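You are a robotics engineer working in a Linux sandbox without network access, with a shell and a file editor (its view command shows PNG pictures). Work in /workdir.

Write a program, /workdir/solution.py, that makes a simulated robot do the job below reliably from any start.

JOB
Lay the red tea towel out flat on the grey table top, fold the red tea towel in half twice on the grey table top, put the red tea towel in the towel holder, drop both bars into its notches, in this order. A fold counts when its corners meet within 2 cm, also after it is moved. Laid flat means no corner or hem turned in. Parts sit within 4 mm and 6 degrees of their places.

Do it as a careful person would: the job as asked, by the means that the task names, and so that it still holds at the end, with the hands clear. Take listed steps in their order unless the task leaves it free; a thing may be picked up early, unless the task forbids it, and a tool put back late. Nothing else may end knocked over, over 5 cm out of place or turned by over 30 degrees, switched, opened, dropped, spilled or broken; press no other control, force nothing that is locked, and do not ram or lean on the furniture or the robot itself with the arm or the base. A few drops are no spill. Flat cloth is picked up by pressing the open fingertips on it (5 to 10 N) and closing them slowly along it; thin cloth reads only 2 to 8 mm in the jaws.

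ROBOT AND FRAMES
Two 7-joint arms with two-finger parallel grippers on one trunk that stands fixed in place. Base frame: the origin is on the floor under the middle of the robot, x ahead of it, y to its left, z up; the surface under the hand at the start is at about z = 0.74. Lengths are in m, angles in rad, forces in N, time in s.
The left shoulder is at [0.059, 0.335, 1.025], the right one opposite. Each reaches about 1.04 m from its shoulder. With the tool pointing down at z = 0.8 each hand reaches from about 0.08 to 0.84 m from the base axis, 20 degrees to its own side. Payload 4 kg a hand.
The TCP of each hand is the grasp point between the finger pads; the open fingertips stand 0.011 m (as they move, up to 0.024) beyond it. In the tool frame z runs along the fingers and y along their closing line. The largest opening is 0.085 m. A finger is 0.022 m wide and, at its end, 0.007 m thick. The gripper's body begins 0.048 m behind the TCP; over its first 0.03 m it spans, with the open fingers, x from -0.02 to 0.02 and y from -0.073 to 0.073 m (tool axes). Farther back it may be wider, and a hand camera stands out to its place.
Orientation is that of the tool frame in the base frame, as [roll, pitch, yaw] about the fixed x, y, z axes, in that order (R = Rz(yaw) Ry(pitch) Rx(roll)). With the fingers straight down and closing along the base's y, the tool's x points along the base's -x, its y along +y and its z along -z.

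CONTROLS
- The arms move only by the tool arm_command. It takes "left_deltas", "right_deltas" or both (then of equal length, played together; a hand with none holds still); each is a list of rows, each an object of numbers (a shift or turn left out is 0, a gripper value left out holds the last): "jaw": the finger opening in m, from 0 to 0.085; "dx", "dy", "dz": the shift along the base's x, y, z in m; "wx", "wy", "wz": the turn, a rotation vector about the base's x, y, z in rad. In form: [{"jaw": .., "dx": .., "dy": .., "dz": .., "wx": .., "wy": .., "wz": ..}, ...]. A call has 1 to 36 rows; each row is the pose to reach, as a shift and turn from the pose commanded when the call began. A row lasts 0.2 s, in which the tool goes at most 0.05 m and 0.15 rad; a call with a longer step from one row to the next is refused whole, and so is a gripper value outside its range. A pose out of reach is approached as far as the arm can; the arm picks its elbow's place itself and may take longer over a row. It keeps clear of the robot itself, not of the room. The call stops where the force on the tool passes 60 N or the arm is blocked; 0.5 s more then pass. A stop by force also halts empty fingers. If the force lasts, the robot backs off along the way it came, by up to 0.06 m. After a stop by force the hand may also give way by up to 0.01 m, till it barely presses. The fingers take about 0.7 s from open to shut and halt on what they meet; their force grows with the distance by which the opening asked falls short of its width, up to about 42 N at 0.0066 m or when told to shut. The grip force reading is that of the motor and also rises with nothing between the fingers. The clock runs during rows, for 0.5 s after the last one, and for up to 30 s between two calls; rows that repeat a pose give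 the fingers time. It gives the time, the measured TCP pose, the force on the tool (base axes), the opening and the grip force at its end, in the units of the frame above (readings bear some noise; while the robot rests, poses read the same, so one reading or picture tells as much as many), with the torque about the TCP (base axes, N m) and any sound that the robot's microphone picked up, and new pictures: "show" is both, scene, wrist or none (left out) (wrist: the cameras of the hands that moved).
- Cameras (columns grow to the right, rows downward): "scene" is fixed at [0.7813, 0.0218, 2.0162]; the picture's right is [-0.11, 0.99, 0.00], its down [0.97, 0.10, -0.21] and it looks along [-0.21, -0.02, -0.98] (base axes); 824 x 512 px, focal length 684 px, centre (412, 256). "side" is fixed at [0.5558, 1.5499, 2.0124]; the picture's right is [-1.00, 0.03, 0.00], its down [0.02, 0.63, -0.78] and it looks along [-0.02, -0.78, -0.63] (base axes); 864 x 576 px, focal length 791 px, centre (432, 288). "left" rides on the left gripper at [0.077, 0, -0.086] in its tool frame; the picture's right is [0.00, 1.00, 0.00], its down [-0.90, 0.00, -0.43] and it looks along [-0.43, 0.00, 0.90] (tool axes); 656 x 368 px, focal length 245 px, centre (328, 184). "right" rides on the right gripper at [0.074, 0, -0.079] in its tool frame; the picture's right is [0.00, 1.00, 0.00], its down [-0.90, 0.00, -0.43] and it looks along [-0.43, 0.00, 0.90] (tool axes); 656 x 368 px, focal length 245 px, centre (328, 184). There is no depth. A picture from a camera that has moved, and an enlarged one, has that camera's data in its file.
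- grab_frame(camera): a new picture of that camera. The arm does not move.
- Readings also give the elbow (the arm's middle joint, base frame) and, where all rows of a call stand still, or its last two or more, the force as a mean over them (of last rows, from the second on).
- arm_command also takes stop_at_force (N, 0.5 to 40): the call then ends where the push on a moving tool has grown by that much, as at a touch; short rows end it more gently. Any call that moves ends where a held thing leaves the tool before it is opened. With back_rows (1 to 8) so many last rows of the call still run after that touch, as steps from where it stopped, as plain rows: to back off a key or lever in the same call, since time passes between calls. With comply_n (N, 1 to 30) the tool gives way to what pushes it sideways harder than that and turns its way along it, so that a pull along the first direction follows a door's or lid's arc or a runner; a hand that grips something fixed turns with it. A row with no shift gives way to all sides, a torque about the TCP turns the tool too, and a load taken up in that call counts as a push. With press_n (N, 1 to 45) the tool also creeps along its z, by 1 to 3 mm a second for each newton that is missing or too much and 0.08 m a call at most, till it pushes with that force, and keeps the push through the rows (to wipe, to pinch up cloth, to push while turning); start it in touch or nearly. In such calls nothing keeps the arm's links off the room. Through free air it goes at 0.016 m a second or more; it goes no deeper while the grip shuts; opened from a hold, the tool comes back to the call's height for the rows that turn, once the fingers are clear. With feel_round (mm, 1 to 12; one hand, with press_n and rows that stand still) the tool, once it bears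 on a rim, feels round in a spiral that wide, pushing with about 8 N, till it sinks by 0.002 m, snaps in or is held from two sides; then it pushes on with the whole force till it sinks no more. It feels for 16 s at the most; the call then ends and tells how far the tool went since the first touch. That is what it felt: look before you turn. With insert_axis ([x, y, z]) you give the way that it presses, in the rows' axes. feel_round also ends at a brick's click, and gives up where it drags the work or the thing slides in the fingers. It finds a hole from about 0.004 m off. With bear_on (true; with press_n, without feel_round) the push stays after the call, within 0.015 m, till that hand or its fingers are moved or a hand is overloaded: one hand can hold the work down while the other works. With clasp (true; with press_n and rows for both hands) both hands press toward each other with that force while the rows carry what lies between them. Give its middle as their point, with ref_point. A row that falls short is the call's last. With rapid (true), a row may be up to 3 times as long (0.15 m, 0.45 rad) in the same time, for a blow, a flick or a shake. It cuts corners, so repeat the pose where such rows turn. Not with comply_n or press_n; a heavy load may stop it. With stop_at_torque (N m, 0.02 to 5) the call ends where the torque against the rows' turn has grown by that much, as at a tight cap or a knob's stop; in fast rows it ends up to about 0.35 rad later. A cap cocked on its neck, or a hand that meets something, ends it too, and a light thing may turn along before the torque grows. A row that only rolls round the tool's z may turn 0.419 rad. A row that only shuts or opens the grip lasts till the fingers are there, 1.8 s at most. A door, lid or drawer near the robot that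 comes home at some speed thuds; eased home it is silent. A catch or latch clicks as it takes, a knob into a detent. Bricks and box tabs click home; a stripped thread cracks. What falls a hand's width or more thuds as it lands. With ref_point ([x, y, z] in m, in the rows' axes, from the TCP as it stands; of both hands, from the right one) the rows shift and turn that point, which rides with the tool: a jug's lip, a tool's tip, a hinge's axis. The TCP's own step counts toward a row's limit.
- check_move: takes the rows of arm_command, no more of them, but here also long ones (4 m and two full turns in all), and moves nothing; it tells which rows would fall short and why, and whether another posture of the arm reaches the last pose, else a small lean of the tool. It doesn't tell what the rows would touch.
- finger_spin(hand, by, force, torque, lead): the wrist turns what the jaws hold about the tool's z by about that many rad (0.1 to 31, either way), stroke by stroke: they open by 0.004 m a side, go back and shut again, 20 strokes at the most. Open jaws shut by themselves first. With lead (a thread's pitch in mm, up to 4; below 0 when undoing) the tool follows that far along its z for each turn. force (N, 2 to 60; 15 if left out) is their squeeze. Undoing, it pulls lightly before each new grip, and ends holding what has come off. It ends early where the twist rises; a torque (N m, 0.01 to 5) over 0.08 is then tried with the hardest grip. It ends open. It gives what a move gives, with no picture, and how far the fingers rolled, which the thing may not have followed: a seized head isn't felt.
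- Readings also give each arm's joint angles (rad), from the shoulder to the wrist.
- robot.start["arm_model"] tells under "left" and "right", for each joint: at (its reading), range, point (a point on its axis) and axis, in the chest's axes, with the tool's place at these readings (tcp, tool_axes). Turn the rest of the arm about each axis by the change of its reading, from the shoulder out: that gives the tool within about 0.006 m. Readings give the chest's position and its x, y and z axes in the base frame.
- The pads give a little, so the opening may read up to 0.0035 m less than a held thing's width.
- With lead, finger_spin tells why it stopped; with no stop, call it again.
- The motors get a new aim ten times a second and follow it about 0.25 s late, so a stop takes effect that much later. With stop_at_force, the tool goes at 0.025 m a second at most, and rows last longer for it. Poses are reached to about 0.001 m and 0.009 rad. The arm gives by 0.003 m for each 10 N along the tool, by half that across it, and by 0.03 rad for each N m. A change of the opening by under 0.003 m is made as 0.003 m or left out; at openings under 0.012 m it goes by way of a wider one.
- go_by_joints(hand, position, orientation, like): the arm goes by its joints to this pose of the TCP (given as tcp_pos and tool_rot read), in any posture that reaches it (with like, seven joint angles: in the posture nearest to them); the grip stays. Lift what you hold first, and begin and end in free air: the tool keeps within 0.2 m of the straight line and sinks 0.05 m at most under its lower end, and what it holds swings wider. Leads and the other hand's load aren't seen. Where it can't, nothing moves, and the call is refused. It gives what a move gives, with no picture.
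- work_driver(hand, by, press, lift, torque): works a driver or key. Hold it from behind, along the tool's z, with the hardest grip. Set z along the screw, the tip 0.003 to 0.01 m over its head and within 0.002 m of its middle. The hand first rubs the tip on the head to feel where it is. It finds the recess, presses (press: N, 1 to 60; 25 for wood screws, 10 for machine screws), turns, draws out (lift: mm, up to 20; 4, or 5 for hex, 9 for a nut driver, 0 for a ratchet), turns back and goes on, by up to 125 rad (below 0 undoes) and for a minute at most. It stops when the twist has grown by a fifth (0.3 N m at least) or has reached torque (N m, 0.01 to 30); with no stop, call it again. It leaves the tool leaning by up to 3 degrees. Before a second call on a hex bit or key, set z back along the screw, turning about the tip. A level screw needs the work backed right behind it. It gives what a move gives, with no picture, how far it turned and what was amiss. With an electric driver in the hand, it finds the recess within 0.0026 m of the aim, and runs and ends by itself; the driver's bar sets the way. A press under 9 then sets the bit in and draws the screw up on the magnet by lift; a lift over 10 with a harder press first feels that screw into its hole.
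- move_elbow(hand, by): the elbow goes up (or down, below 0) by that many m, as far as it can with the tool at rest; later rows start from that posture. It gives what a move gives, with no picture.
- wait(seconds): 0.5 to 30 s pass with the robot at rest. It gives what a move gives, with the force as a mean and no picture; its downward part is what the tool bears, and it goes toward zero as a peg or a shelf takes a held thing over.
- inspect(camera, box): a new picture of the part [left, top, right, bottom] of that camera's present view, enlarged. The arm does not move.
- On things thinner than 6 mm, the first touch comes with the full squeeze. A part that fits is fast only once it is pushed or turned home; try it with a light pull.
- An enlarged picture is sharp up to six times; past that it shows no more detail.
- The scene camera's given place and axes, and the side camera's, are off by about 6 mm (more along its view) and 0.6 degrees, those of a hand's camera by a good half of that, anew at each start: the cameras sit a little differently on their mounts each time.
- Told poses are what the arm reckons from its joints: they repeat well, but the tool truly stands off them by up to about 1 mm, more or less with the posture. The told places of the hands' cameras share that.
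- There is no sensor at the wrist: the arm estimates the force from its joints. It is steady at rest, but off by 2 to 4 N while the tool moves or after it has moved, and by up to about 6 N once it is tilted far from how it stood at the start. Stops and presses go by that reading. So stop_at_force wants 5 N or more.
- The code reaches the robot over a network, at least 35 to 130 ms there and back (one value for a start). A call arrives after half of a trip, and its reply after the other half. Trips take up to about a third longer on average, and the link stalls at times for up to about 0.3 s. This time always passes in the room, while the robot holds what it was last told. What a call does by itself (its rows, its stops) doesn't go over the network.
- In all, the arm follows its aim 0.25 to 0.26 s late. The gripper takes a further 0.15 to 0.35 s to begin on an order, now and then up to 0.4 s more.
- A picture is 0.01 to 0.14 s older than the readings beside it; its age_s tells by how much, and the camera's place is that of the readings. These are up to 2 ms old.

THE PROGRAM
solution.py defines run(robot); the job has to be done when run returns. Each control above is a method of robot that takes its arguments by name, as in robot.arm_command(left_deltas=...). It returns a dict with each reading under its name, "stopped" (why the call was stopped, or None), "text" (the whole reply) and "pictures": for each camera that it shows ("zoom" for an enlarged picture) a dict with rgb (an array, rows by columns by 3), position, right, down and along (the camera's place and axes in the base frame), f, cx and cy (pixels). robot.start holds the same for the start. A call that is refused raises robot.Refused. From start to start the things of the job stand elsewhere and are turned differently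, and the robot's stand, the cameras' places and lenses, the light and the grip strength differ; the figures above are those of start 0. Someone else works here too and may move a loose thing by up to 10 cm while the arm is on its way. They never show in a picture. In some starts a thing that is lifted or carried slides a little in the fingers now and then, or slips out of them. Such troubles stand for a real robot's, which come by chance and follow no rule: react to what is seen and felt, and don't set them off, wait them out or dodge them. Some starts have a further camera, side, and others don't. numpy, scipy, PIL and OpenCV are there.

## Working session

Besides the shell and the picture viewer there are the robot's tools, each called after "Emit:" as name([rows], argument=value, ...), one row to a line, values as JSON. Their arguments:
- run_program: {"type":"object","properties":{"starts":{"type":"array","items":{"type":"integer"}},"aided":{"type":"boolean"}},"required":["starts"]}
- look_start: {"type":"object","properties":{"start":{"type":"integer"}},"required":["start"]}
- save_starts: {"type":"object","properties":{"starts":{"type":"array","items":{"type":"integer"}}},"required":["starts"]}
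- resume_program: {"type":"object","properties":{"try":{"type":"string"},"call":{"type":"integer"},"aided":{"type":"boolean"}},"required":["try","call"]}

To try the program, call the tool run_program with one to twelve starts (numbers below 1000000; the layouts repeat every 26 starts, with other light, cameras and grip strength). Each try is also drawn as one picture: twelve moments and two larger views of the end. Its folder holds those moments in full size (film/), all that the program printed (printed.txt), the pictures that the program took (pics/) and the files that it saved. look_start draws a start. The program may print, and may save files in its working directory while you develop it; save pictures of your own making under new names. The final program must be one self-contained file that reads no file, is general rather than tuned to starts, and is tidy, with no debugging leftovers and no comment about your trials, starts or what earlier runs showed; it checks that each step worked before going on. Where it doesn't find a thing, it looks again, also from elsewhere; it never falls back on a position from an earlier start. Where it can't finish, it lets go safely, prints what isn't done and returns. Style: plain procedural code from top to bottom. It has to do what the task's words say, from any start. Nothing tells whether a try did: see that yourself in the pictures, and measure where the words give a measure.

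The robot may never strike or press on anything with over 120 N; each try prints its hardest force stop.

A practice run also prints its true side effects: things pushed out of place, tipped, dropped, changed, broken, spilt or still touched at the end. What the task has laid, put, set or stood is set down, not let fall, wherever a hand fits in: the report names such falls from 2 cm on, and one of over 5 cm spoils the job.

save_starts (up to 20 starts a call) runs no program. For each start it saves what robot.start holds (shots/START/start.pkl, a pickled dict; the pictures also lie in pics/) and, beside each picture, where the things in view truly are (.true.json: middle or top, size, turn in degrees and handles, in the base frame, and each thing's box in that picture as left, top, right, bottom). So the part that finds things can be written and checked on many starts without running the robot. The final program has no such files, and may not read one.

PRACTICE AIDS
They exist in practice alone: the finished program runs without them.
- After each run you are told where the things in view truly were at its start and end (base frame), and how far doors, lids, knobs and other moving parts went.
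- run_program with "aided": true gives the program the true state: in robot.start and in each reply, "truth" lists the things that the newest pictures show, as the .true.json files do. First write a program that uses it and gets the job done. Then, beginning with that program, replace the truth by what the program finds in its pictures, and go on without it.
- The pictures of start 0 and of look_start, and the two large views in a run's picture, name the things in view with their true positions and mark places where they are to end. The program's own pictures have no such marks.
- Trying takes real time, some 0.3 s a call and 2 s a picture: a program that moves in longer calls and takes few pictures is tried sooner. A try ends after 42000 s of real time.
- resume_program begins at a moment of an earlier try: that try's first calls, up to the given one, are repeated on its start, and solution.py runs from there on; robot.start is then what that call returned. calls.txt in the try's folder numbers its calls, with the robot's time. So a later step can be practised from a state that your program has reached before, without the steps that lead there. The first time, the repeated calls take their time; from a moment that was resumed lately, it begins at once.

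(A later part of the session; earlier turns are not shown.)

```bash
cd /workdir; cat fold.py main.py
```

```text
# ---------------------------------------------------------------- folding

def pinch_ridge(spots, closing, gap, base=0.0):
    """Presses both fingertips of each hand on the cloth and shuts them evenly, so that a ridge rises at its spot."""
    goals = {}
    for hand, xy in spots.items():
        yaw = pick_yaw(hand, at(xy, 0.0), closing, near=side_yaw(hand))
        lean = level_lean(hand, xy, yaw)
        if lean is None:
            raise Retry("the towel is out of reach")
        low = 0.008 - finger_short(gap) + 0.011 * math.sin(norm(lean))
        goals[hand] = [{"tip": at(xy, base + height), "yaw": yaw, "lean": lean, "jaw": gap} for height in (0.06, 0.02, low)]
    move(goals, speed=0.18)
    play({h: [{**S[h], "jaw": gap * k} for k in [1.0] * 6 + list(np.linspace(1, 0, 8)[1:]) + [0.0]] for h in spots}, press_n=8)
    st("shut")


def strip_y():
    """Where along y the doubled towel is laid: as near the robot's middle as the table, the holder and the bars allow."""
    return np.clip(-0.1, S["table"]["right"] + LONG / 2 + 0.03, S["table"]["left"] - LONG / 2 - 0.04)


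def stripes(view, spot, way):
    """The towel's redness along a line through spot."""
    return read_off(view, "red", spot + np.arange(-0.04, 0.04, 0.001)[:, None, None] * way + np.arange(-0.015, 0.015, 0.001)[:, None] * across(way)).mean(1)


def stripe_shift(pattern, view, spot, way, reach):
    """How far along way from spot a pattern of stripes fits best."""
    return max(np.arange(-reach, reach, 0.0005), key=lambda shift: np.corrcoef(pattern, stripes(view, spot + shift * way, way))[0, 1])


def middle_end(box, hand):
    """Where the towel's long middle line meets this hand's end. The stripes are followed from the middle, as the towel may lie bowed."""
    view, way, side = box["view"], SIDE[hand] * box["way"], across(box["way"])
    spot = box["middle"] + side * (edge_from(view, box["middle"], side, 0.05) - edge_from(view, box["middle"], -side, 0.05)) / 2
    pattern = stripes(view, spot, side)
    for _ in range(4):
        spot = spot + way * (box["length"] / 2 - 0.02) / 4
        spot = spot + side * stripe_shift(pattern, view, spot, side, 0.01)
    return spot + way * edge_from(view, spot, way, 0.015)


def first_fold(box):
    """Lifts the flat towel by its long middle line, so that it hangs doubled, and draws it in over the table's edge."""
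    way, table, ends = box["way"], S["table"], {h: middle_end(box, h) for h in HANDS}
    log("bow", [round(float((ends[h] - box["middle"]) @ across(way)), 4) for h in HANDS], [round(float((ends[h] - box["middle"]) @ way), 4) for h in HANDS])
    for inset, gap in ((0.016, 0.034), (0.022, 0.04), (0.016, 0.03)):
        pinch_ridge({h: ends[h] - SIDE[h] * inset * way for h in HANDS}, across(way), gap)
        if lifts(HANDS):
            break
    else:
        raise Retry("the towel's middle cannot be pinched")
    span, y = norm(S["left"]["tip"] - S["right"]["tip"]), strip_y()
    move({h: {**goal, "yaw": side_yaw(h)} for h, goal in pair(box["middle"][0], 0.21, span - 0.006, y).items()}, speed=0.15); st("hang")
    check_hold(*HANDS)
    draw_in(span - 0.003, SHORT / 2, table["front"] + SHORT / 2 - 0.01, 0.01, y)
    let_go(jaw=0.014)


def corner_near(view, guess, u, v):
    """The corner of the outline near guess whose two edges face along u and v."""
    if view is not None:
        inside = guess - 0.045 * u - 0.025 * v
        inside = inside + u * (edge_from(view, inside, u, 0.008) - 0.022)
        corner = inside + 0.022 * u + v * edge_from(view, inside, v, 0.01)
        if norm(corner - guess) < 0.03:
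            return corner
    raise Retry("the towel is not where it was")


def corners_of(box):
    """The outline's corners: those behind along the box's way, then those ahead, each with the one on its left first."""
    sides = [(end * box["way"], side * across(box["way"])) for end in (-1, 1) for side in (1, -1)]
    return np.array([corner_near(box["view"], box["middle"] + (u * box["length"] + v * box["breadth"]) / 2, u, v) for u, v in sides])


def check_shape(box, length, breadth, slack, what):
    """Makes sure that the outline is a rectangle of about that size, as it is only when the layers lie on each other."""
    sides(box, length, breadth, what)
    if max(abs(box["length"] - length), abs(box["breadth"] - breadth), box["short"] - 0.003, box["spill"] - 0.002) > slack:
        raise Retry("the layers of the %s do not lie on each other" % what)


def check_strip(strip, flat):
    """Makes sure that no layer of the doubled towel stands out at its corners."""
    check_shape(strip, flat["length"], flat["breadth"] / 2, 0.01, "first fold")
    near_right, far_right, near_left, far_left = corners_of(strip)
    broadest = max((near - far) @ across(strip["way"]) for near, far in ((near_right, far_right), (near_left, far_left)))
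    if broadest > flat["breadth"] / 2 + 0.007 or (near_left - near_right) @ strip["way"] > LONG + 0.006:
        raise Retry("the corners of the first fold do not meet")


def check_stack(stack, flat, slack):
    """Makes sure that the twice folded towel is smooth, and that the stripes of its top layer put that layer's corner on the others."""
    check_shape(stack, flat["length"] / 2, flat["breadth"] / 2, slack, "second fold")
    view, way = stack["view"], stack["way"] * np.sign(stack["way"][1])
    spots = [stack["middle"] + u * (stack["length"] / 2 - 0.03) * way + v * (stack["breadth"] / 2 - 0.03) * across(way)
             for u in np.linspace(-1, 1, 7) for v in np.linspace(-1, 1, 5)]
    top, bottom, offsets = corner_toward(flat["view"], np.array([1, -1]))["point"], corners_of({**stack, "way": way})[2], []
    for (u, v), (p, q) in zip(itertools.permutations((flat["way"], across(flat["way"]))), itertools.permutations((-way, -across(way)))):
        offsets.append(stripe_shift(stripes(flat["view"], top + 0.06 * u + 0.035 * v, u), view, bottom + 0.06 * p + 0.035 * q, p, 0.0215))
    log("STACK top short", np.array(offsets), "weave", float(min(weave_match(view, spot, way).real for spot in spots)))
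    if min(weave_match(view, spot, way).real for spot in spots) < 0.43 or norm(offsets) > 0.011:
        raise Retry("the corners of the second fold do not meet")


def take_end(corner, way):
    """Pinches the right end of the first fold with the right hand; gives how far from the fold's edge it holds."""
    out, yaw = -across(way), heading(way) + math.pi
    for depth, tilt in ((0.024, 0.0), (0.024, 0.06), (0.027, 0.1)):
        pic = look({"right": {**over("right", corner + END_INSET * way, yaw, 0.24, 0.2), "jaw": 0.06}, "left": park("left", corner[1] + LONG / 2)})["right"]
        view = cloth_view([pic], corner - 0.13, corner + 0.13, 0.006)
        log("corner", corner, corner_near(view, corner, -way, out)); show("fold", view, pics=[pic])
        corner = corner_near(view, corner, -way, out)
        pinch({"right": (corner + END_INSET * way, -out, depth, yaw)}, tilt)
        if lifts(["right"]):
            return depth
    raise Retry("the doubled towel is not firmly held")


def take_flap(way, hem_length):
    """Swings the held end over like a door, so that its loose corners hang free, and takes those by their faces with the left hand."""
    out, start = -across(way), S["right"]["tip"][:2]
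    legs = [{"tip": at(start + ahead * way - back * out, height), "yaw": heading(way) + math.pi - angle, "lean": lean * way} for ahead, back, height, angle, lean in SWING]
    sag = 0.285 + 0.455 * (reach_lean("right", legs[-1]["tip"], legs[-1]["lean"]) @ way)
    corner = legs[-1]["tip"] + np.r_[hem_length * math.sin(sag) * way - 0.008 * out, -hem_length * math.cos(sag)]
    hem, inward, fingers = (np.r_[-math.sin(a) * way, math.cos(a)] for a in (sag - 0.12, sag - 0.12 + math.pi / 2, 0.5 + math.pi / 2))
    grip = {"yaw": heading(way) + 0.35, "lean": (0.5 - math.pi / 2) * way, "jaw": 0.085}
    move({"right": legs[:3]}, speed=0.15)
    middle = corner + 0.08 * hem + 0.012 * np.r_[out, 0.0]
    move({"right": legs[3:], "left": [{}, {**grip, "tip": middle - 0.1 * fingers}]}, speed=0.15, hold=1); krel("flap", corner); snaps("flap")
    for depth in (0.03, 0.042):
        check_hold("right")
        move({"left": [{"tip": middle + depth * inward - 0.075 * fingers, "jaw": 0.085}, {"tip": middle + depth * inward}]}, speed=0.12, hold=1); krel("in", corner); snaps("in")
        move({"left": [{"jaw": 0.03}, {}, {"tip": corner + depth * inward}]}, speed=0.08); krel("down", corner)
        move({"left": [{"jaw": 0.0}, {}]}); krel("K", corner); st("K"); snaps("K")
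        if width("left") > FIRM:
            return depth
        move({"left": [{"jaw": 0.085}, {}, {}]})
    raise Retry("the hanging corners are not firmly held")


def held_depth(pic, planned):
    """How far the hem lies behind the left hand's fingertips, as the right hand's camera sees it."""
    x, z = np.meshgrid(np.arange(0.014, 0.032, 0.001), np.arange(planned - 0.014, planned + 0.016, 0.0005))
    axes, rgb = tool_pose("left")[1], np.asarray(pic["rgb"], np.float32)
    tinted = {**pic, "rgb": np.dstack(tints(rgb, np.ones(rgb.shape[:2], bool)))}
    tint, shown = sample(tinted, tip_of("left") + x[..., None] * axes[:, 0] - z[..., None] * axes[:, 2])
    red, yellow, light = np.moveaxis(tint, -1, 0)
    bare = ndimage.binary_opening((red < np.where(light < -0.9, 0.4, 0.1)) | (yellow > 0.6 * red + 0.06), np.ones((4, 1))) & shown
    depths = z[bare.argmax(0), 0][bare.any(0) & (bare.argmax(0) > 2)]
    log("depths", depths, (tc()[2:] - tip_of("left")) @ axes if "truth" in S else "")
    return float(np.median(depths)) + 0.002 if len(depths) > 6 else planned


def second_fold(strip):
    """Carries the right end of the doubled towel over in both hands and lays it on the left end; gives the middle of the stack."""
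    way, out = strip["way"], -across(strip["way"])
    near_right, far_right, near_left, far_left = corners_of(strip)
    pinched = take_end(far_right, way)
    breadth = (far_right - near_right) @ out
    depth = take_flap(way, breadth - pinched + 0.005)

    def goals(short, heights, tilt):
        right = at(far_left - (pinched - 0.002) * out - (END_INSET + short) * way, heights[0])
        left = at(near_left + 0.008 * out - (depth + short) * way, heights[1])
        return {"right": {"tip": right, "yaw": heading(way), "lean": reach_lean("right", right, min(0.3, 2 * short) * way, way if short > 0.1 else None)},
                "left": {"tip": left, "yaw": heading(way) + math.pi / 2, "lean": 0.17 * out - tilt * way}}

    pics = look(goals(0.13, (0.145, 0.16), 0.55)); st("level"); kin()
    check_hold(*HANDS)
    view = cloth_view([pics["left"]], near_left - [0.06, 0.08], np.minimum(near_left + [0.13, 0.06], [2.0, S["table"]["left"]]), 0.008)
    shift = corner_near(view, near_left, way, -out) - near_left
    show("level", view, marks=[near_left, near_left + shift], pics=list(pics.values())); keep("levelr", pics["right"]["rgb"])
    near_left, far_left, depth = near_left + shift, far_left + shift, held_depth(pics["right"], depth)
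    log("shift", shift, near_left, "depth", depth)
    move(together(*(goals(*leg) for leg in LANDING)), speed=0.1); st("landed"); kin()
    check_hold(*HANDS)
    left, right, ahead, aside = S["left"]["tip"], S["right"]["tip"], np.r_[way, 0.0], np.r_[out, 0.0]
    move({"left": [{}, {}, {"jaw": 0.022, "tip": left + 0.006 * UP}, {}, {}, {}, {"tip": left + 0.04 * ahead + 0.012 * UP}, {"tip": at(left + 0.06 * ahead, 0.1)}, park("left", near_left[1] - 0.1)],
          "right": [{"jaw": 0.012, "tip": right + 0.002 * aside + 0.001 * UP}, {}, {}, {}, {}, {}, {"tip": at(right + 0.002 * aside, 0.05)}, {"tip": at(right - 0.03 * ahead, 0.12)}]})
    st("free")
    return (near_left + far_left) / 2 - way * strip["length"] / 4


def see_stack(hand, middle, way, base=0.0):
    """Looks at the twice folded towel from above; gives the rectangle that fits it."""
    for _ in range(4):
        pic = look({hand: {**over(hand, middle, math.pi + wrap(heading(way) - math.pi / 2, math.pi), 0.32, 0.2), "jaw": 0.085}})[hand]
        view = cloth_view([pic], middle - 0.3, middle + 0.3, base + 0.008)
        if view is None:
            break
        show("stack", view, pics=[pic]); log("gaps", gaps())
        if view["free"].all() and norm(view["middle"] - middle) < 0.04:
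            return outline_box(view, way)
        middle = view["middle"]
    raise Retry("the folded towel is not seen whole")


def trail(hold, course, end, down):
    """Points (xy, course) on which to lead the towel, like a trailer, until it lies straight along down behind end."""
    axle, path = hold - 0.17 * along(course), []
    while not path or (end - hold) @ along(down) > 0.0025 and len(path) < 250:
        wish = down - math.atan((axle - end) @ across(along(down)) / 0.18)
        hold = hold + 0.005 * along(course + np.clip(3 * wrap(wish - course), -0.6, 0.6))
        course += wrap(heading(hold - axle) - course)
        axle = hold - 0.17 * along(course)
        path.append((hold, course))
    return path[::-6][::-1]


def into_holder(box):
    """Takes the folded towel by the middle of its second fold and leads it over the holder's side wall, its open end trailing."""
    way, holder = box["way"], S["holder"]
    down = holder[2] - math.pi / 2
    edge = box["middle"] + way * edge_from(box["view"], box["middle"], way, 0.015)
    if not pinch({"right": (edge, -way, 0.02, heading(way) + 1.5 * math.pi)}):
        raise Retry("the folded towel is not firmly held")
    jw("right", "carry")
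    end = holder[:2] + along(down) * (box["length"] / 2 - 0.02)
    goals = []
    for i, (xy, course) in enumerate(trail(S["right"]["tip"][:2], heading(way), end, down)):
        height = min(0.03 * (i + 1.5), np.interp(norm(end - xy), [0.0, 0.03, 0.12, 0.2], [0.024, 0.035, 0.065, 0.07]))
        goals.append({"tip": at(xy, height), "yaw": course + 1.5 * math.pi, "lean": (0.0, 0.0)})
    for part in (goals[:2], goals[2:]):
        if part:
            move({"right": part}, speed=0.12); st("carry"); log("gaps", gaps())
        check_hold("right")
    let_go(["right"], jaw=0.03)


def check_in_holder(flat):
    """Makes sure that the towel lies inside the holder's walls, folded as it was."""
    holder = S["holder"]
    box = see_stack("right", holder[:2], along(holder[2] - math.pi / 2), 0.008); st("in")
    own = (box["view"]["outline"] - holder[:2]) @ np.array([along(holder[2]), across(along(holder[2]))]).T
    if np.any(np.abs(own) > HOLDER / 2 - 0.008):
        raise Retry("the towel does not lie inside the holder")
    check_stack(box, flat, 0.008)


def fetch_back():
    """Lifts the towel out of the holder or off its wall, if it lies there, and puts it on the free part of the table."""
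    for _ in range(4):
        holder, _ = see_holder()
        pic = look({"right": over("right", holder[:2] + [0.0, 0.1], math.pi, 0.44, 0.22)})["right"]
        view = cloth_view([pic], holder[:2] - 0.3, holder[:2] + [0.3, 0.55], 0.015)
        show("fetch", view)
        if view is None:
            return
        cells = np.argwhere(view["mask"][::4, ::4]) * 4
        points, depth = cells * view["cell"] + view["low"], ndimage.distance_transform_edt(view["mask"])[tuple(cells.T)] * view["cell"]
        beyond = np.max(np.abs((points - holder[:2]) @ np.array([along(holder[2]), across(along(holder[2]))]).T) - HOLDER / 2, axis=1)
        if beyond.min() > 0.0:
            return
        best = np.argmax(np.minimum(depth, 0.03) + np.minimum(np.abs(beyond), 0.06))
        move({"left": park("left", S["table"]["middle"])})
        pinch_ridge({"right": points[best]}, [0.0, 1.0], 0.05, 0.016 if beyond[best] < 0 else 0.006)
        if holds("right"):
            move({"right": {"tip": at(points[best], 0.55)}}, speed=0.15)
        put_down()
# ---------------------------------------------------------------- the job

def find_holder():
    """Finds the holder roughly in the first pictures, or else in new ones with the hands moved aside."""
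    pics = [S["now"]["pictures"][name] for name in ("scene", "right", "left")]
    for y in (0.45, 0.15, None):
        for pic in pics:
            if (pose := rough_holder(pic, *EVERYWHERE)) is not None:
                return pose
        if y is not None:
            pics = list(look({h: {"tip": at([0.4, SIDE[h] * y], 0.4), "yaw": math.pi} for h in HANDS}).values()) + [grab("scene")]
    raise Trouble("the holder is not found")


def table_edges(pics):
    x, y = S["holder"][:2]
    return np.array([table_edge(pics, (0.12, y + 0.26), (x - 0.1, y + 0.7), 0, 1),
                     table_edge(pics, (x - 0.2, y + 0.55), (x + 0.25, y + 1.0), 1, -1)], float)


def set_zone(near, left, right):
    S["wall"] = left - TABLE[1]
    S["table"] = {"near": near, "front": max(near + 0.035, 0.37), "far": near + TABLE[0], "left": left, "right": right,
                  "middle": max((left + right) / 2, right + LONG / 2 + 0.025)}


def find_zone(scene):
    """Finds the table's near and left edges and the room that holder and bars leave; an edge counts once two looks agree on it."""
    x, y = S["holder"][:2]
    seen = [table_edges([scene])]
    near, left = np.where(np.isnan(seen[0]), (x - 0.3, y + 0.8), seen[0])
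    set_zone(near, left, y + HOLDER[1] / 2)
    edges = np.full(2, np.nan)
    for step in (0.1, 0.03, 0.17, 0.0):
        seen.append(table_edges(survey_pictures(S["table"]["front"] + step)))
        edges = np.where(np.isnan(edges) & (np.abs(seen[-1] - seen[:-1]) < 0.035).any(0), seen[-1], edges)
        log("edges", seen[0], seen[-1])
        if not np.isnan(edges).any():
            break
    else:
        raise Trouble("the table's edges are not found")
    xy = S["holder"][:2] - [0.12, 0.0]
    pic = look({"right": over("right", xy, math.pi, 0.47)})["right"]
    pose = rough_holder(pic, xy - 0.4, xy + 0.4)
    S["holder"] = S["holder"] if pose is None else pose
    ends = [bar[1] + abs(math.sin(bar[2])) * BAR / 2 for bar in rough_bars(pic, xy - 0.4, xy + 0.4)]
    set_zone(*edges, max([p[1] for p in box_corners(S["holder"], HOLDER, 0.0)] + ends))
    log("zone", {k: round(float(v), 3) for k, v in S["table"].items()}, S["holder"], np.array(ends))


def find_things():
    """Finds the holder, the table's edges and the free room on the table."""
    for _ in range(3):
        try:
            S["holder"] = find_holder()
            find_zone(S["robot"].start["pictures"]["scene"])
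            return
        except Retry as why:
            log("again:", str(why)[:70])
            go_home()
    raise Trouble("the table cannot be looked over")


def stow_towel():
    """Lays the towel flat, folds it twice and puts it in the holder; whenever a check fails, it begins again."""
    begun = carried = False
    while time_left():
        try:
            if carried:
                let_go(["right"])
                fetch_back()
                carried = False
            if begun:
                recover()
            again, begun = begun, True
            flat = lay_flat(again); log("FLAT")
            first_fold(flat); log("FOLD1")
            strip = measure(survey(), 0.004)
            check_strip(strip, flat)
            middle = second_fold(strip); log("FOLD2")
            stack = see_stack("right", middle, along(see_holder()[0][2] - math.pi / 2)); st("stack")
            check_stack(stack, flat, 0.02)
            carried = True
            into_holder(stack); log("IN")
            check_in_holder(flat)
            return
        except Retry as why:
            log("AGAIN:", str(why)[:70])
    raise Trouble("the folds did not come right")


def clear_hands():
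    """Sets down what a hand still holds, and takes both hands clear of the things."""
    try:
        if holds("right") and width("right") > SHAFT - 0.005:
            leave_bar()
        elif any(holds(hand) for hand in HANDS):
            recover()
        move({h: {"tip": at(S[h]["tip"], max(0.25, S[h]["tip"][2] - TOP)), "jaw": 0.06} for h in HANDS})
    except Retry:
        go_home()


def run(robot):
    S.update(robot=robot, arms=robot.start["arm_model"]); begin(robot)
    note(robot.start)
    for hand in HANDS:
        read_hand(hand)
    steps = [(find_things, "finding the things"), (stow_towel, "laying, folding and stowing the towel"), (drop_bars, "dropping the bars into their notches")]
    try:
        while steps:
            steps[0][0]()
            steps.pop(0)
        print("The towel lies folded in the holder, and both bars sit in their notches."); log("BARS")
    except (Trouble, Retry) as why:
        print("Not done: %s (%s)." % ("; ".join(name for _, name in steps), why)); log("TROUBLE", why)
    clear_hands()
    st("end"); log("gaps", gaps(), truth_of("towel holder"), truth_of("dark wooden bar"))
```

```bash
cd /workdir; cat bars.py dev.py devredo.py; cat tools/story.py
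```

```text
# ---------------------------------------------------------------- the bars

def box_corners(pose, size, height):
    """The corners of a level rectangle round a pose."""
    return [at(p, height) for p in placed(pose, np.array([[-1, -1], [-1, 1], [1, 1], [1, -1]]) * size / 2)]


def see_holder():
    """Measures the holder from above with the right hand's camera; gives its pose and the enlarged picture."""
    for tries in range(5):
        guess = S["holder"]
        pic = look({"right": {**over("right", guess[:2], math.pi, 0.44 + 0.02 * tries, 0.22), "jaw": 0.085}})["right"]
        pose = rough_holder(pic, guess[:2] - 0.35, guess[:2] + 0.35)
        if pose is not None and norm(pose[:2] - guess[:2]) < 0.025:
            pic = enlarged("right", pic, box_corners(pose, HOLDER + (0.13, 0.08), RIM))
            exact = exact_holder(pic, pose)
            keep("holder", pic["rgb"]); dump("holder", pic); log("holder", pose, exact is not None and exact.round(4).tolist(), S.get("fit"), truth_of("towel holder"))
            if exact is not None:
                S["holder"] = np.r_[exact[:3], 0.0, 0.0]
                return S["holder"], pic
        elif pose is None:
            pose = rough_holder(grab("scene"), *EVERYWHERE)
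        S["holder"] = guess if pose is None else pose
    raise Trouble("the holder is not found")


def notch_line(holder, side):
    """The pose of a bar that sits in the holder's left (side 1) or right (side -1) pair of notches."""
    return np.r_[holder[:2] + side * NOTCH_AT * across(along(holder[2])), holder[2], SEAT, 0.0]


def lies_on(bar, line):
    return norm(bar[:2] - line[:2]) < 0.05 and abs((bar[:2] - line[:2]) @ across(along(line[2]))) < 0.015 and abs(wrap(bar[2] - line[2], math.pi)) < 0.1


def bar_share(pic, line):
    """Along what share of the line the picture shows a bar's dark wood."""
    low, cell = line[:2] - 0.2, 0.002
    likeness = looks_like(*from_above(pic, low, low + 0.4, line[3] + CAP, cell))["bar"]
    spots = placed(line, np.outer(np.linspace(-0.13, 0.13, 53), [1.0, 0.0]))
    return ndimage.map_coordinates(likeness, ((spots - low) / cell).T, order=1).mean()


def sits(bar, line):
    """Whether a measured bar lies where a seated one does."""
    if bar is None:
        return False
    off = np.r_[(bar - line)[:2] @ turn([0, 0, line[2]])[:2, :2], wrap(bar[2] - line[2], math.pi), (bar - line)[3:]]
    if abs(off[1]) < 0.05: log("seated?", off.round(4).tolist(), S.get("fit"))
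    return bool(np.all(np.abs(off) < [0.004, 0.004, 0.025, 0.006, 0.045]))


def bar_picture(bar, aslant):
    """A close picture of a bar, from nearly straight above or aslant from one side; from the other side if the wall is in the way."""
    yaw = 3.4 + wrap(bar[2] + math.pi / 2 - 3.4, math.pi)
    ahead = 0.5 if aslant else 0.2 if bar[1] < S["wall"] + 0.16 and yaw > 4.0 else 0.08
    try:
        return look({"right": {**over("right", bar[:2], yaw, bar[3] + 0.24, ahead), "jaw": 0.06}})["right"]
    except Retry:
        return look({"right": {**over("right", bar[:2], yaw - math.copysign(math.pi, yaw - 2.8), bar[3] + 0.24, ahead), "jaw": 0.06}})["right"]


def see_bar(guess):
    """Measures a bar from close above, and from a second place unless it lies on the table or is seated; None if it is not there."""
    for tries in range(3):
        pic = bar_picture(guess, False)
        bars = rough_bars(pic, guess[:2] - 0.28, guess[:2] + 0.28)
        bar = min(bars, key=lambda b: norm(b[:2] - guess[:2]) + 2 * abs((b[:2] - guess[:2]) @ across(along(guess[2]))) + 0.1 * abs(math.sin(b[2] - guess[2])), default=None)
        if bar is None:
            return None
        if norm(bar[:2] - guess[:2]) < 0.025 or tries == 2:
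            frame = box_corners(bar, np.array([BAR + 0.07, 0.12]), bar[3])
            pics = [enlarged("right", pic, frame)]
            exact = exact_bar(pics, bar)
            if exact is None or abs(exact[3]) > 0.005 and not any(sits(exact, notch_line(S["holder"], side)) for side in (-1, 1)):
                pics.append(enlarged("right", bar_picture(bar, True), frame))
                exact = exact_bar(pics, bar)
            keep("bar", np.vstack([p["rgb"] for p in pics])); dump("bar", pics); log("bar", bar, len(pics), exact is not None and exact.round(4).tolist(), S.get("fit"), truth_of("dark wooden bar"))
            if exact is not None:
                return exact if exact[3] > 0.005 else np.r_[exact[:3], 0.0, 0.0]
        guess = bar
    return None


def spare_place():
    """Where a bar can be laid along y, once the towel has left the table."""
    y = S["table"]["right"] + BAR / 2 + 0.04
    return np.array([max(S["table"]["near"] + 0.1, 0.68 - 0.9 * (y - SHOULDER["right"][1]) ** 2), y])


def loose_bars(holder, filled):
    """Measures the bars that are not in their notches, looking in one place after the other; gives the highest first."""
    bars = []

    def is_new(bar):
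        return bar is not None and not any(lies_on(bar, known) for known in filled + bars)

    for xy in (holder[:2] - [0.17, 0.0], holder[:2], spare_place(), None, holder[:2] + [0.2, 0.0]):
        if xy is None:
            guesses = rough_bars(grab("scene"), *EVERYWHERE)
        else:
            guesses = rough_bars(look({"right": {**over("right", xy, math.pi, 0.42), "jaw": 0.06}})["right"], xy - 0.35, xy + 0.35)
        log("bars at", xy, [b.round(3).tolist() for b in guesses])
        for guess in guesses:
            if is_new(guess) and is_new(bar := see_bar(guess)):
                bars.append(bar)
        if len(filled + bars) > 1:
            break
    return sorted(bars, key=lambda bar: (-bar[3], bar[0]))


def bar_grip(pose, yaw, offset, pitch, lift=0.0):
    """The hand's goal on a bar's shaft, so far from its middle and leaning along it by pitch."""
    slope = pose[4] * math.cos(yaw - pose[2])
    lean = (pitch + slope) * along(yaw)
    spot = at(pose[:2] + offset * along(yaw), pose[3] + CAP / 2 + offset * slope + lift)
    return {"tip": spot + (0.008 - 0.008 * abs(pitch)) * tool_axes(yaw, lean)[:, 2], "yaw": yaw, "lean": lean}


def lifted(bar, yaw, offset, pitch):
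    """The hand's goal straight over its grip, at which both ends of the bar clear the holder."""
    return bar_grip(bar, yaw, offset, pitch, max(0.01, CARRY - bar[3] + abs(bar[4]) * BAR / 2))


def obstacles(holder, bars):
    """Points on top of the holder's walls and prongs, and of the bars."""
    prongs = [(u * HOLDER[0] / 2, v * NOTCH_AT + w) for u in (-1, 1) for v in (-1, 1) for w in (-0.02, 0.0, 0.02)]
    corners = box_corners(holder, HOLDER - 0.008, RIM)
    points = [at(xy, PRONG) for xy in placed(holder, np.array(prongs))] + [p for a, b in zip(corners, corners[1:] + corners[:1]) for p in np.linspace(a, b, 30)]
    return points + [at(bar[:2] + u * along(bar[2]), bar[3] + CAP + u * bar[4]) for bar in bars for u in np.linspace(-BAR / 2, BAR / 2, 30)]


def plan_grip(bar, line, points):
    """Yaws at the bar and at its notches, offset and pitch with which the arm reaches both and the fingers clear the points."""
    plans = []
    for yaws in ((wrap(bar[2], math.pi) + i * math.pi, line[2] + j * math.pi) for i in range(3) for j in range(3)):
        for offset in np.linspace(-0.08, 0.08, 17):
            ahead, aside, above = ((points - bar_grip(bar, yaws[0], offset, 0.0)["tip"]) @ turn([0.0, 0.0, yaws[0]])).T
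            overlap = np.minimum(np.minimum(0.026 - np.abs(ahead), 0.03 + 0.42 * above - np.abs(aside)), above - 0.003).max()
            for pitch in np.linspace(-0.5, 0.5, 11):
                effort = 8 * abs(offset) + abs(pitch) + 0.05 * abs(yaws[0] - yaws[1]) + 0.1 * abs(yaws[1] - math.pi)
                plans.append((effort + (1 + 100 * overlap) * (overlap > 0), *yaws, offset, pitch))
    for _, first, second, offset, pitch in sorted(plans):
        goals = [bar_grip(pose, yaw, offset, pitch, lift) for pose, yaw in ((bar, first), (line, second)) for lift in (0.0, 0.08)]
        spans = [posture("right", g["tip"], tool_axes(g["yaw"], g["lean"])) for g in goals]
        if all(0.277 < s < 0.71 and b < 1.88 for s, b in spans) and all(yaw_room("right", g["tip"], g["yaw"]) > 0.3 for g in goals):
            return first, second, offset, pitch
    raise Retry("a bar is out of reach")


def lower(goal):
    """Lowers the right hand gently to its goal; gives by how much something keeps it higher."""
    move({"right": goal}, speed=0.02, stop_at_force=6)
    return tip_of("right")[2] - goal["tip"][2]


def check_bar_held():
    if not SHAFT - 0.005 < width("right") < 2 * SHAFT:
        raise Retry("the bar is not in the hand")


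def leave_bar():
    """Sets down a bar that is still in the hand, and lifts the fingers clear."""
    if holds("right"):
        lower({"tip": at(S["right"]["tip"], 0.003)})
    let_go(["right"], jaw=width("right") + 0.012)


def stand_up(bar, yaw, offset, pitch):
    """Carries a bar that lay on its side to the free part of the table, tilts it past its tipping point and sets it down."""
    spot, outward = np.r_[spare_place(), math.pi / 2, 0.0, 0.0], np.array([1.0, 0.0, 0.0])
    level = bar_grip(spot, 1.5 * math.pi, offset, pitch, CARRY)
    tilted = yaw_and_lean(turn([0.0, -TILT, 0.0]) @ tool_axes(level["yaw"], level["lean"]), level["yaw"])
    move({"right": [lifted(bar, yaw, offset, pitch), level, {**tilted, "tip": at(level["tip"], 0.034)}]}, speed=0.12)
    check_bar_held()
    lower({"tip": at(level["tip"], 0.01)}); st("tilted")
    tip, held = S["right"]["tip"], width("right")
    move({"right": [{"jaw": held + 0.004}, {}, {}, {}]})
    move({"right": [{"tip": tip - 0.012 * outward + 0.006 * UP, "jaw": held + 0.014}, {"tip": tip - 0.04 * outward + 0.02 * UP},
                    {"tip": at(tip - 0.06 * outward, 0.12)}]}, speed=0.06)
    go_home()


def take_bar(bar, yaw, offset, pitch, blocked):
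    """Grips a bar by its shaft; False if it lies on its side, and then the fingertips hold it less deeply."""
    grip = bar_grip(bar, yaw, offset, pitch)
    move({"right": [{**bar_grip(bar, yaw, offset, pitch, 0.1), "jaw": 0.032}, bar_grip(bar, yaw, offset, pitch, 0.04)]})
    if lower(grip) > 0.006:
        blocked.append(grip["tip"] + 0.02 * UP)
        raise Retry("the fingers met something beside the bar")
    move({"right": [{"jaw": 0.0}, {}, {}, {}]}); st("bar")
    check_bar_held()
    if width("right") < SHAFT + 0.003:
        return True
    move({"right": [{"jaw": 0.032}, {}, {}, {}, bar_grip(bar, yaw, offset, pitch, 0.01), {"jaw": 0.0}, {}, {}, {}]}); st("side")
    check_bar_held()
    return width("right") < SHAFT + 0.003


def set_bar(bar, line, points, blocked):
    """Takes a bar and lowers it into a pair of notches, shifting it lengthwise if an end cap lands on the prongs."""
    first, second, offset, pitch = plan_grip(bar, line, np.array(points + blocked))
    log("plan", first, second, offset, pitch)
    if not take_bar(bar, first, offset, pitch, blocked):
        stand_up(bar, first, offset, pitch)
        return
    move({"right": [lifted(bar, first, offset, pitch), bar_grip(line, second, offset, pitch, CARRY - line[3]), bar_grip(line, second, offset, pitch, 0.032)]}, speed=0.12)
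    check_bar_held()
    heights = []
    for shift in (0.0, 0.003, -0.003, 0.006, -0.006, 0.01, -0.01, 0.0):
        goal = bar_grip(line, second, offset + shift, pitch)
        if heights:
            move({"right": [{"tip": S["right"]["tip"] + 0.005 * UP}, {"tip": goal["tip"] + (heights[-1] + 0.005) * UP}]})
        heights.append(lower(goal)); log("shift", shift, "high", heights[-1])
        if heights[-1] < max(0.007, heights[0] - 0.006):
            break
    let_go(["right"], jaw=0.026)


def drop_bars():
    """Puts a bar into each pair of notches, and goes on until the pictures show both of them seated."""
    blocked = []
    for rounds in range(14):
        try:
            if S["right"]["tip"][2] < TOP + 0.095 or holds("right"):
                leave_bar()
            if rounds % 5 == 4 or joints_of("right")[5] < 0.0:
                go_home()
            move({"left": park("left", spare_place()[1] + 0.15)})
            holder, pic = see_holder()
            lines = [notch_line(holder, side) for side in (-1, 1)]
            shares = [bar_share(pic, line) for line in lines]
            filled = [line for line, share in zip(lines, shares) if share > 0.6]
            log("filled", len(filled))
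            if len(filled) == 2:
                doubtful = [(see_bar(line), line) for line in lines if not sits(exact_bar([pic], line), line)]
                jobs = [(bar, line) for bar, line in doubtful if not sits(bar, line)]
                if not jobs:
                    return
                (bar, line), others = jobs[0], []
            else:
                bar, *others = loose_bars(holder, filled) or [None]
                line = lines[int(shares[0] > min(0.6, shares[1] + 0.1))]
            if bar is None:
                raise Retry("a bar is not seen")
            set_bar(bar, line, obstacles(holder, others + [other for other in filled if other is not line]), blocked)
        except (Retry, Trouble) as why:
            log("again:", str(why)[:70])
    raise Trouble("the bars are not both in their notches")
import time, pickle, os, re
T0=time.time()
START=int(re.search(r'start(\d+)',os.getcwd()).group(1)) if 'start' in os.getcwd() else -1
def log(*a):
    with open('log.txt','a') as f: print(*[np.round(x,3).tolist() if isinstance(x,np.ndarray) else round(x,4) if isinstance(x,float) else x for x in a],file=f)
def begin(robot):
    S['robot']=robot; note(robot.start); S['arms']=robot.start['arm_model']
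    for h in HANDS: read_hand(h)
    S['cams']=dict(robot.start.get('pictures') or {}); log(P)
def cam(name):
    if name not in S['cams']:
        S['cams'][name]=note(S['robot'].grab_frame(camera=name))['pictures'][name]
    return S['cams'][name]
def thing(name,key=None):
    return [t for t in S['truth'] if t['name']==name and (key is None or key in t)]
def tc(): return np.array(thing('red tea towel')[0]['own_corners'])
def st(tag):
    n=S['now']; t=thing('red tea towel') if 'truth' in S else None
    log(f"[{tag}] t={n['time_s']} real={time.time()-T0:.0f}", *(f"{h[0]}:{np.round(tip_of(h),3).tolist()} y{math.degrees(S[h]['yaw']):.0f} w={n[h+'_width']} F={n[h+'_contact_force']}" for h in HANDS))
    if t and tag[0]!='_': log('      ',t[0]['own_corners'],t[0]['lies_open'],t[0]['top_z'], {k:v for k,v in t[0].items() if k not in ('name','centre','corners','top_z','own_corners','lies_open','box')} or '')
NS=[0]
def keep(tag,rgb):
    NS[0]+=1; cv2.imwrite(f'v{NS[0]:02d}_{tag}.jpg',np.clip(rgb,0,255).astype(np.uint8)[...,::-1],[cv2.IMWRITE_JPEG_QUALITY,90])
def zoom(name,c,r,tag=None):
    if name=='side' and 'side' not in S['cams']: name='scene'
    pic=cam(name); u=project(pic,c); k=pic['f']*r/((np.array(c)-pic['position'])@pic['along']); h,w=pic['rgb'].shape[:2]
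    b=[max(0,u[0]-k*w/h),max(0,u[1]-k),min(w,u[0]+k*w/h),min(h,u[1]+k)]
    try: p=note(S['robot'].inspect(camera=name,box=[int(x) for x in b]))['pictures']['zoom']
    except Exception as e: log('zoom failed',e); return None
    if tag: keep(tag,p['rgb'])
    return p
def snap(name,tag=None):
    p=note(S['robot'].grab_frame(camera=name))['pictures'][name]
    if tag: keep(tag,p['rgb'])
    return p
def draw(view,tips=(),marks=()):
    im=np.ascontiguousarray(np.clip(view['rgb'],0,255).astype(np.uint8)); im[~view['known']]//=3
    P=lambda p:tuple(int(round(x)) for x in ((np.asarray(p)[:2]-view['low'])/view['cell'])[::-1])
    for p,f in zip(view['outline'][::2],view['free'][::2]): cv2.circle(im,P(p),0,(0,255,0) if f else (255,0,255))
    for t in tips:
        for e in t['edges']: cv2.line(im,P(t['point']),P(t['point']+0.03*e),(0,0,255),1)
        cv2.putText(im,f"{math.degrees(t['angle']):.0f} b{t['blunt']*1000:.0f} w{t['weave']:.1f}",(min(P(t['point'])[0],im.shape[1]-140),P(t['point'])[1]),0,0.45,(0,255,255) if t['clean'] else (255,255,0),1)
    for m in marks: cv2.circle(im,P(m),4,(0,255,255),1)
    return im
def show(tag,view,tips=(),marks=(),pics=None):
    if view is None: log('no view',tag); return
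    if 'truth' in S and thing('red tea towel'): marks=list(marks)+list(tc())
    keep(tag,draw(view,tips,marks))
    if pics: pickle.dump((pics,S.get('truth')),open(f'v{NS[0]:02d}_{tag}.pkl','wb'))
def jaws(h,tag):
    if not P.get('jaws'): return
    p=note(S['robot'].inspect(camera=h,box=[228,150,428,262]))['pictures']['zoom']; keep(tag+h[0],p['rgb'])
P=dict(jaws=0,cap=520)
class Cap(BaseException): pass
def jw(h,tag): keep(tag,note(S['robot'].inspect(camera=h,box=[218,126,438,250]))['pictures']['zoom']['rgb'])
def set_table(tb):
    near=tb[0]-0.345; S['wall']=tb[1]-0.499
    S['table']=dict(right=tb[1]-0.134,near=near,far=tb[0]+0.345,left=tb[1]+0.499,middle=tb[1]+0.183,front=max(near+0.035,0.37))
def gaps():
    if 'truth' not in S or not thing('red tea towel'): return ''
    c=tc(); return np.round([norm(c[i]-c[j]) for i,j in ((0,1),(3,2),(0,3),(1,2),(0,2),(1,3))],3)
def truth_of(name):
    return [(t['centre'],t['yaw'],t.get('tilt')) for t in thing(name,'centre')] if 'truth' in S else ''
def dump(tag,pic):
    pickle.dump((pic,S.get('truth')),open(f'v{NS[0]:02d}_{tag}.pkl','wb'))
def restore(robot,folder,jaws=None):
    import ast
    S['robot']=robot; note(robot.start); S['cams']={}; S['arms']=robot.start.get('arm_model') or pickle.load(open('/workdir/shots/13/start.pkl','rb'))['arm_model']
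    for h in HANDS:
        read_hand(h); S[h]['jaw']=0.0 if width(h)<0.012 else None
    lines=open(f'/workdir/runs/{folder}/log.txt').read().split('\n')
    z=[l for l in lines if l.startswith('zone')][0]
    S['table']=ast.literal_eval(z[5:z.index('}')+1]); S['holder']=np.array(ast.literal_eval(z[z.index('}')+2:z.index(']')+1]))
    S['wall']=S['table']['left']-TABLE[1]
    m=[np.array(ast.literal_eval(l[6:l.index(']')+1])) for l in lines if l.startswith('mount')]
    if m: S['mount']=dict(zip(HANDS,m)); S['calibrated']=True
    with open('log.txt','a') as f:
        print(z,file=f)
        for l in lines:
            if l.startswith('mount'): print(l,file=f)
TR=[]
def trace(rows,options):
    if S['now']['time_s']>P['cap']: raise Cap()
    n=S['now']; TR.append((rows,{k:v for k,v in options.items()},{k:v for k,v in n.items() if k.endswith(('angles','elbow','tcp_pos','tool_rot')) or k=='time_s'}))
    pickle.dump(TR,open('joints.pkl','wb'))
def watch(hand,course):
    low,high=np.transpose(S['arms'][hand]['range']); room=np.minimum(course-low,high-course).min(0); w=wall_gap(hand,course)
    if room.min()<0.05 or w<0.03: log('   watch',hand,'joint',int(room.argmin())+1,float(room.min()),'wall',float(w))
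def on_plane(pic, pixels, z):
    px = np.asarray(pixels, float)
    ray = pic["along"] + ((px[..., :1] - pic["cx"]) * pic["right"] + (px[..., 1:] - pic["cy"]) * pic["down"]) / pic["f"]
    return pic["position"] + ray * (z - pic["position"][2]) / ray[..., 2:]
def sides(box,length,breadth,what):
    try: c=corners_of(box); w=box['way']
    except Retry: return
    log('SIDES',what,np.array([length,breadth]),'len l/r',np.array([(c[2]-c[0])@w,(c[3]-c[1])@w])-length,'br behind/ahead',np.array([(c[0]-c[1])@across(w),(c[2]-c[3])@across(w)])-breadth,gaps(),tc() if 'truth' in S and thing('red tea towel') else '')
BATCH=[1,2,3,5,8,11,13,18,4,6,15,17]
V=BATCH.index(START) if START in BATCH else 0
def kin():
    if P.get('fake') or 'truth' not in S or not thing('red tea towel'): return
    c=tc(); k=c[np.argsort(-c[:,2])[:2]] if S['left']['tip'][2]>0.8 else c[np.argsort(np.linalg.norm(c-S['left']['tip'],axis=1))[:4]]
    log('   in tool',((k-tip_of('left'))@tool_pose('left')[1]*1000).round().astype(int).tolist())
def sidelook(tag):
    c=tc().mean(0)
    for yaw,d,h,tilt in ((math.pi,0.07,0.035,1.1),):
        pic=look({'left':[{'tip':at(c[:2]+[0,0.12],0.12),'jaw':0.085},{'tip':at(c[:2]+[-0.03,d],h+0.04),'yaw':yaw,'lean':(0,-tilt)}]})['left']
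        z=enlarged('left',pic,c+np.array([[-.03,.02,-.02],[.08,-.06,.03],[-.03,-.06,.03],[.08,.02,-.02]])); keep(tag,z['rgb']); dump(tag,z)
def saved_view(folder):
    import glob
    pics,_=pickle.load(open(sorted(glob.glob(f'/workdir/runs/{folder}/v*_measure.pkl'))[-1],'rb')); return zone_view(pics,0.004)
def snaps(tag,hands=('left',)):
    if P.get('fake') or not P.get('jaws'): return
    for h in hands:
        p=snap(h,tag+h[0]); dump(tag+h[0],p)
def kpair():
    c=tc(); return c[np.argsort(np.linalg.norm(c-S['right']['tip'],axis=1))[:2]]
def krel(tag,guess):
    if P.get('fake') or 'truth' not in S or not thing('red tea towel'): return
    k=kpair(); log(tag,'K-guess',k[0]-guess,k[1]-guess,'lean',S['right']['lean'])
_run=run
def run(robot):
    try: _run(robot)
    except Cap: log('TROUBLE time cap'); st('end'); log('gaps',gaps())
P['cap']=560
FORCE={0:'holder',9:'holder',14:'holder',30:'holder',7:'stack',12:'stack',37:'stack'}
_cih,_ih,_lf=check_in_holder,into_holder,lay_flat
def lay_flat(again):
    if again: FORCE.pop(START,None)
    return _lf(again)
def check_in_holder(flat):
    _cih(flat)
    if FORCE.get(START)=='holder': FORCE.pop(START); raise Retry('forced')
_cs=check_stack
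def check_stack(stack,flat,slack):
    _cs(stack,flat,slack)
    if FORCE.get(START)=='stack': FORCE.pop(START); raise Retry('forced')
import sys,re
for r in sys.argv[1:]:
    t=0; out=[]
    for l in open(r+'/log.txt').read().split('\n'):
        m=re.match(r'\[(\w+)\] t=([\d.]+)',l)
        if m: t=int(float(m.group(2)))
        l=re.sub(r'0\.(\d{3})\d*',lambda m:str(int(m.group(1))),l.strip())
        if l.startswith('spread'): out.append(f'\n  {t}s sp'+l[7:])
        elif l.startswith(('stroke','hems','blunt','diagonal','hem span','weak','again','AGAIN','FLAT','FOLD','IN','BARS','TROUBLE','STACK','bow','lift:')): out.append(l[:75].replace('strokes ','').replace("'",'').replace(', ',',').replace('left: ','L').replace('right: ','R').replace('diagonal span','D').replace('hem span','H'))
        elif l.startswith('box'): out.append('box('+','.join(l.split(']')[1].split('[')[0].split()[1:])+')')
    print('==',r.split('/')[-1],' '.join(out))
```

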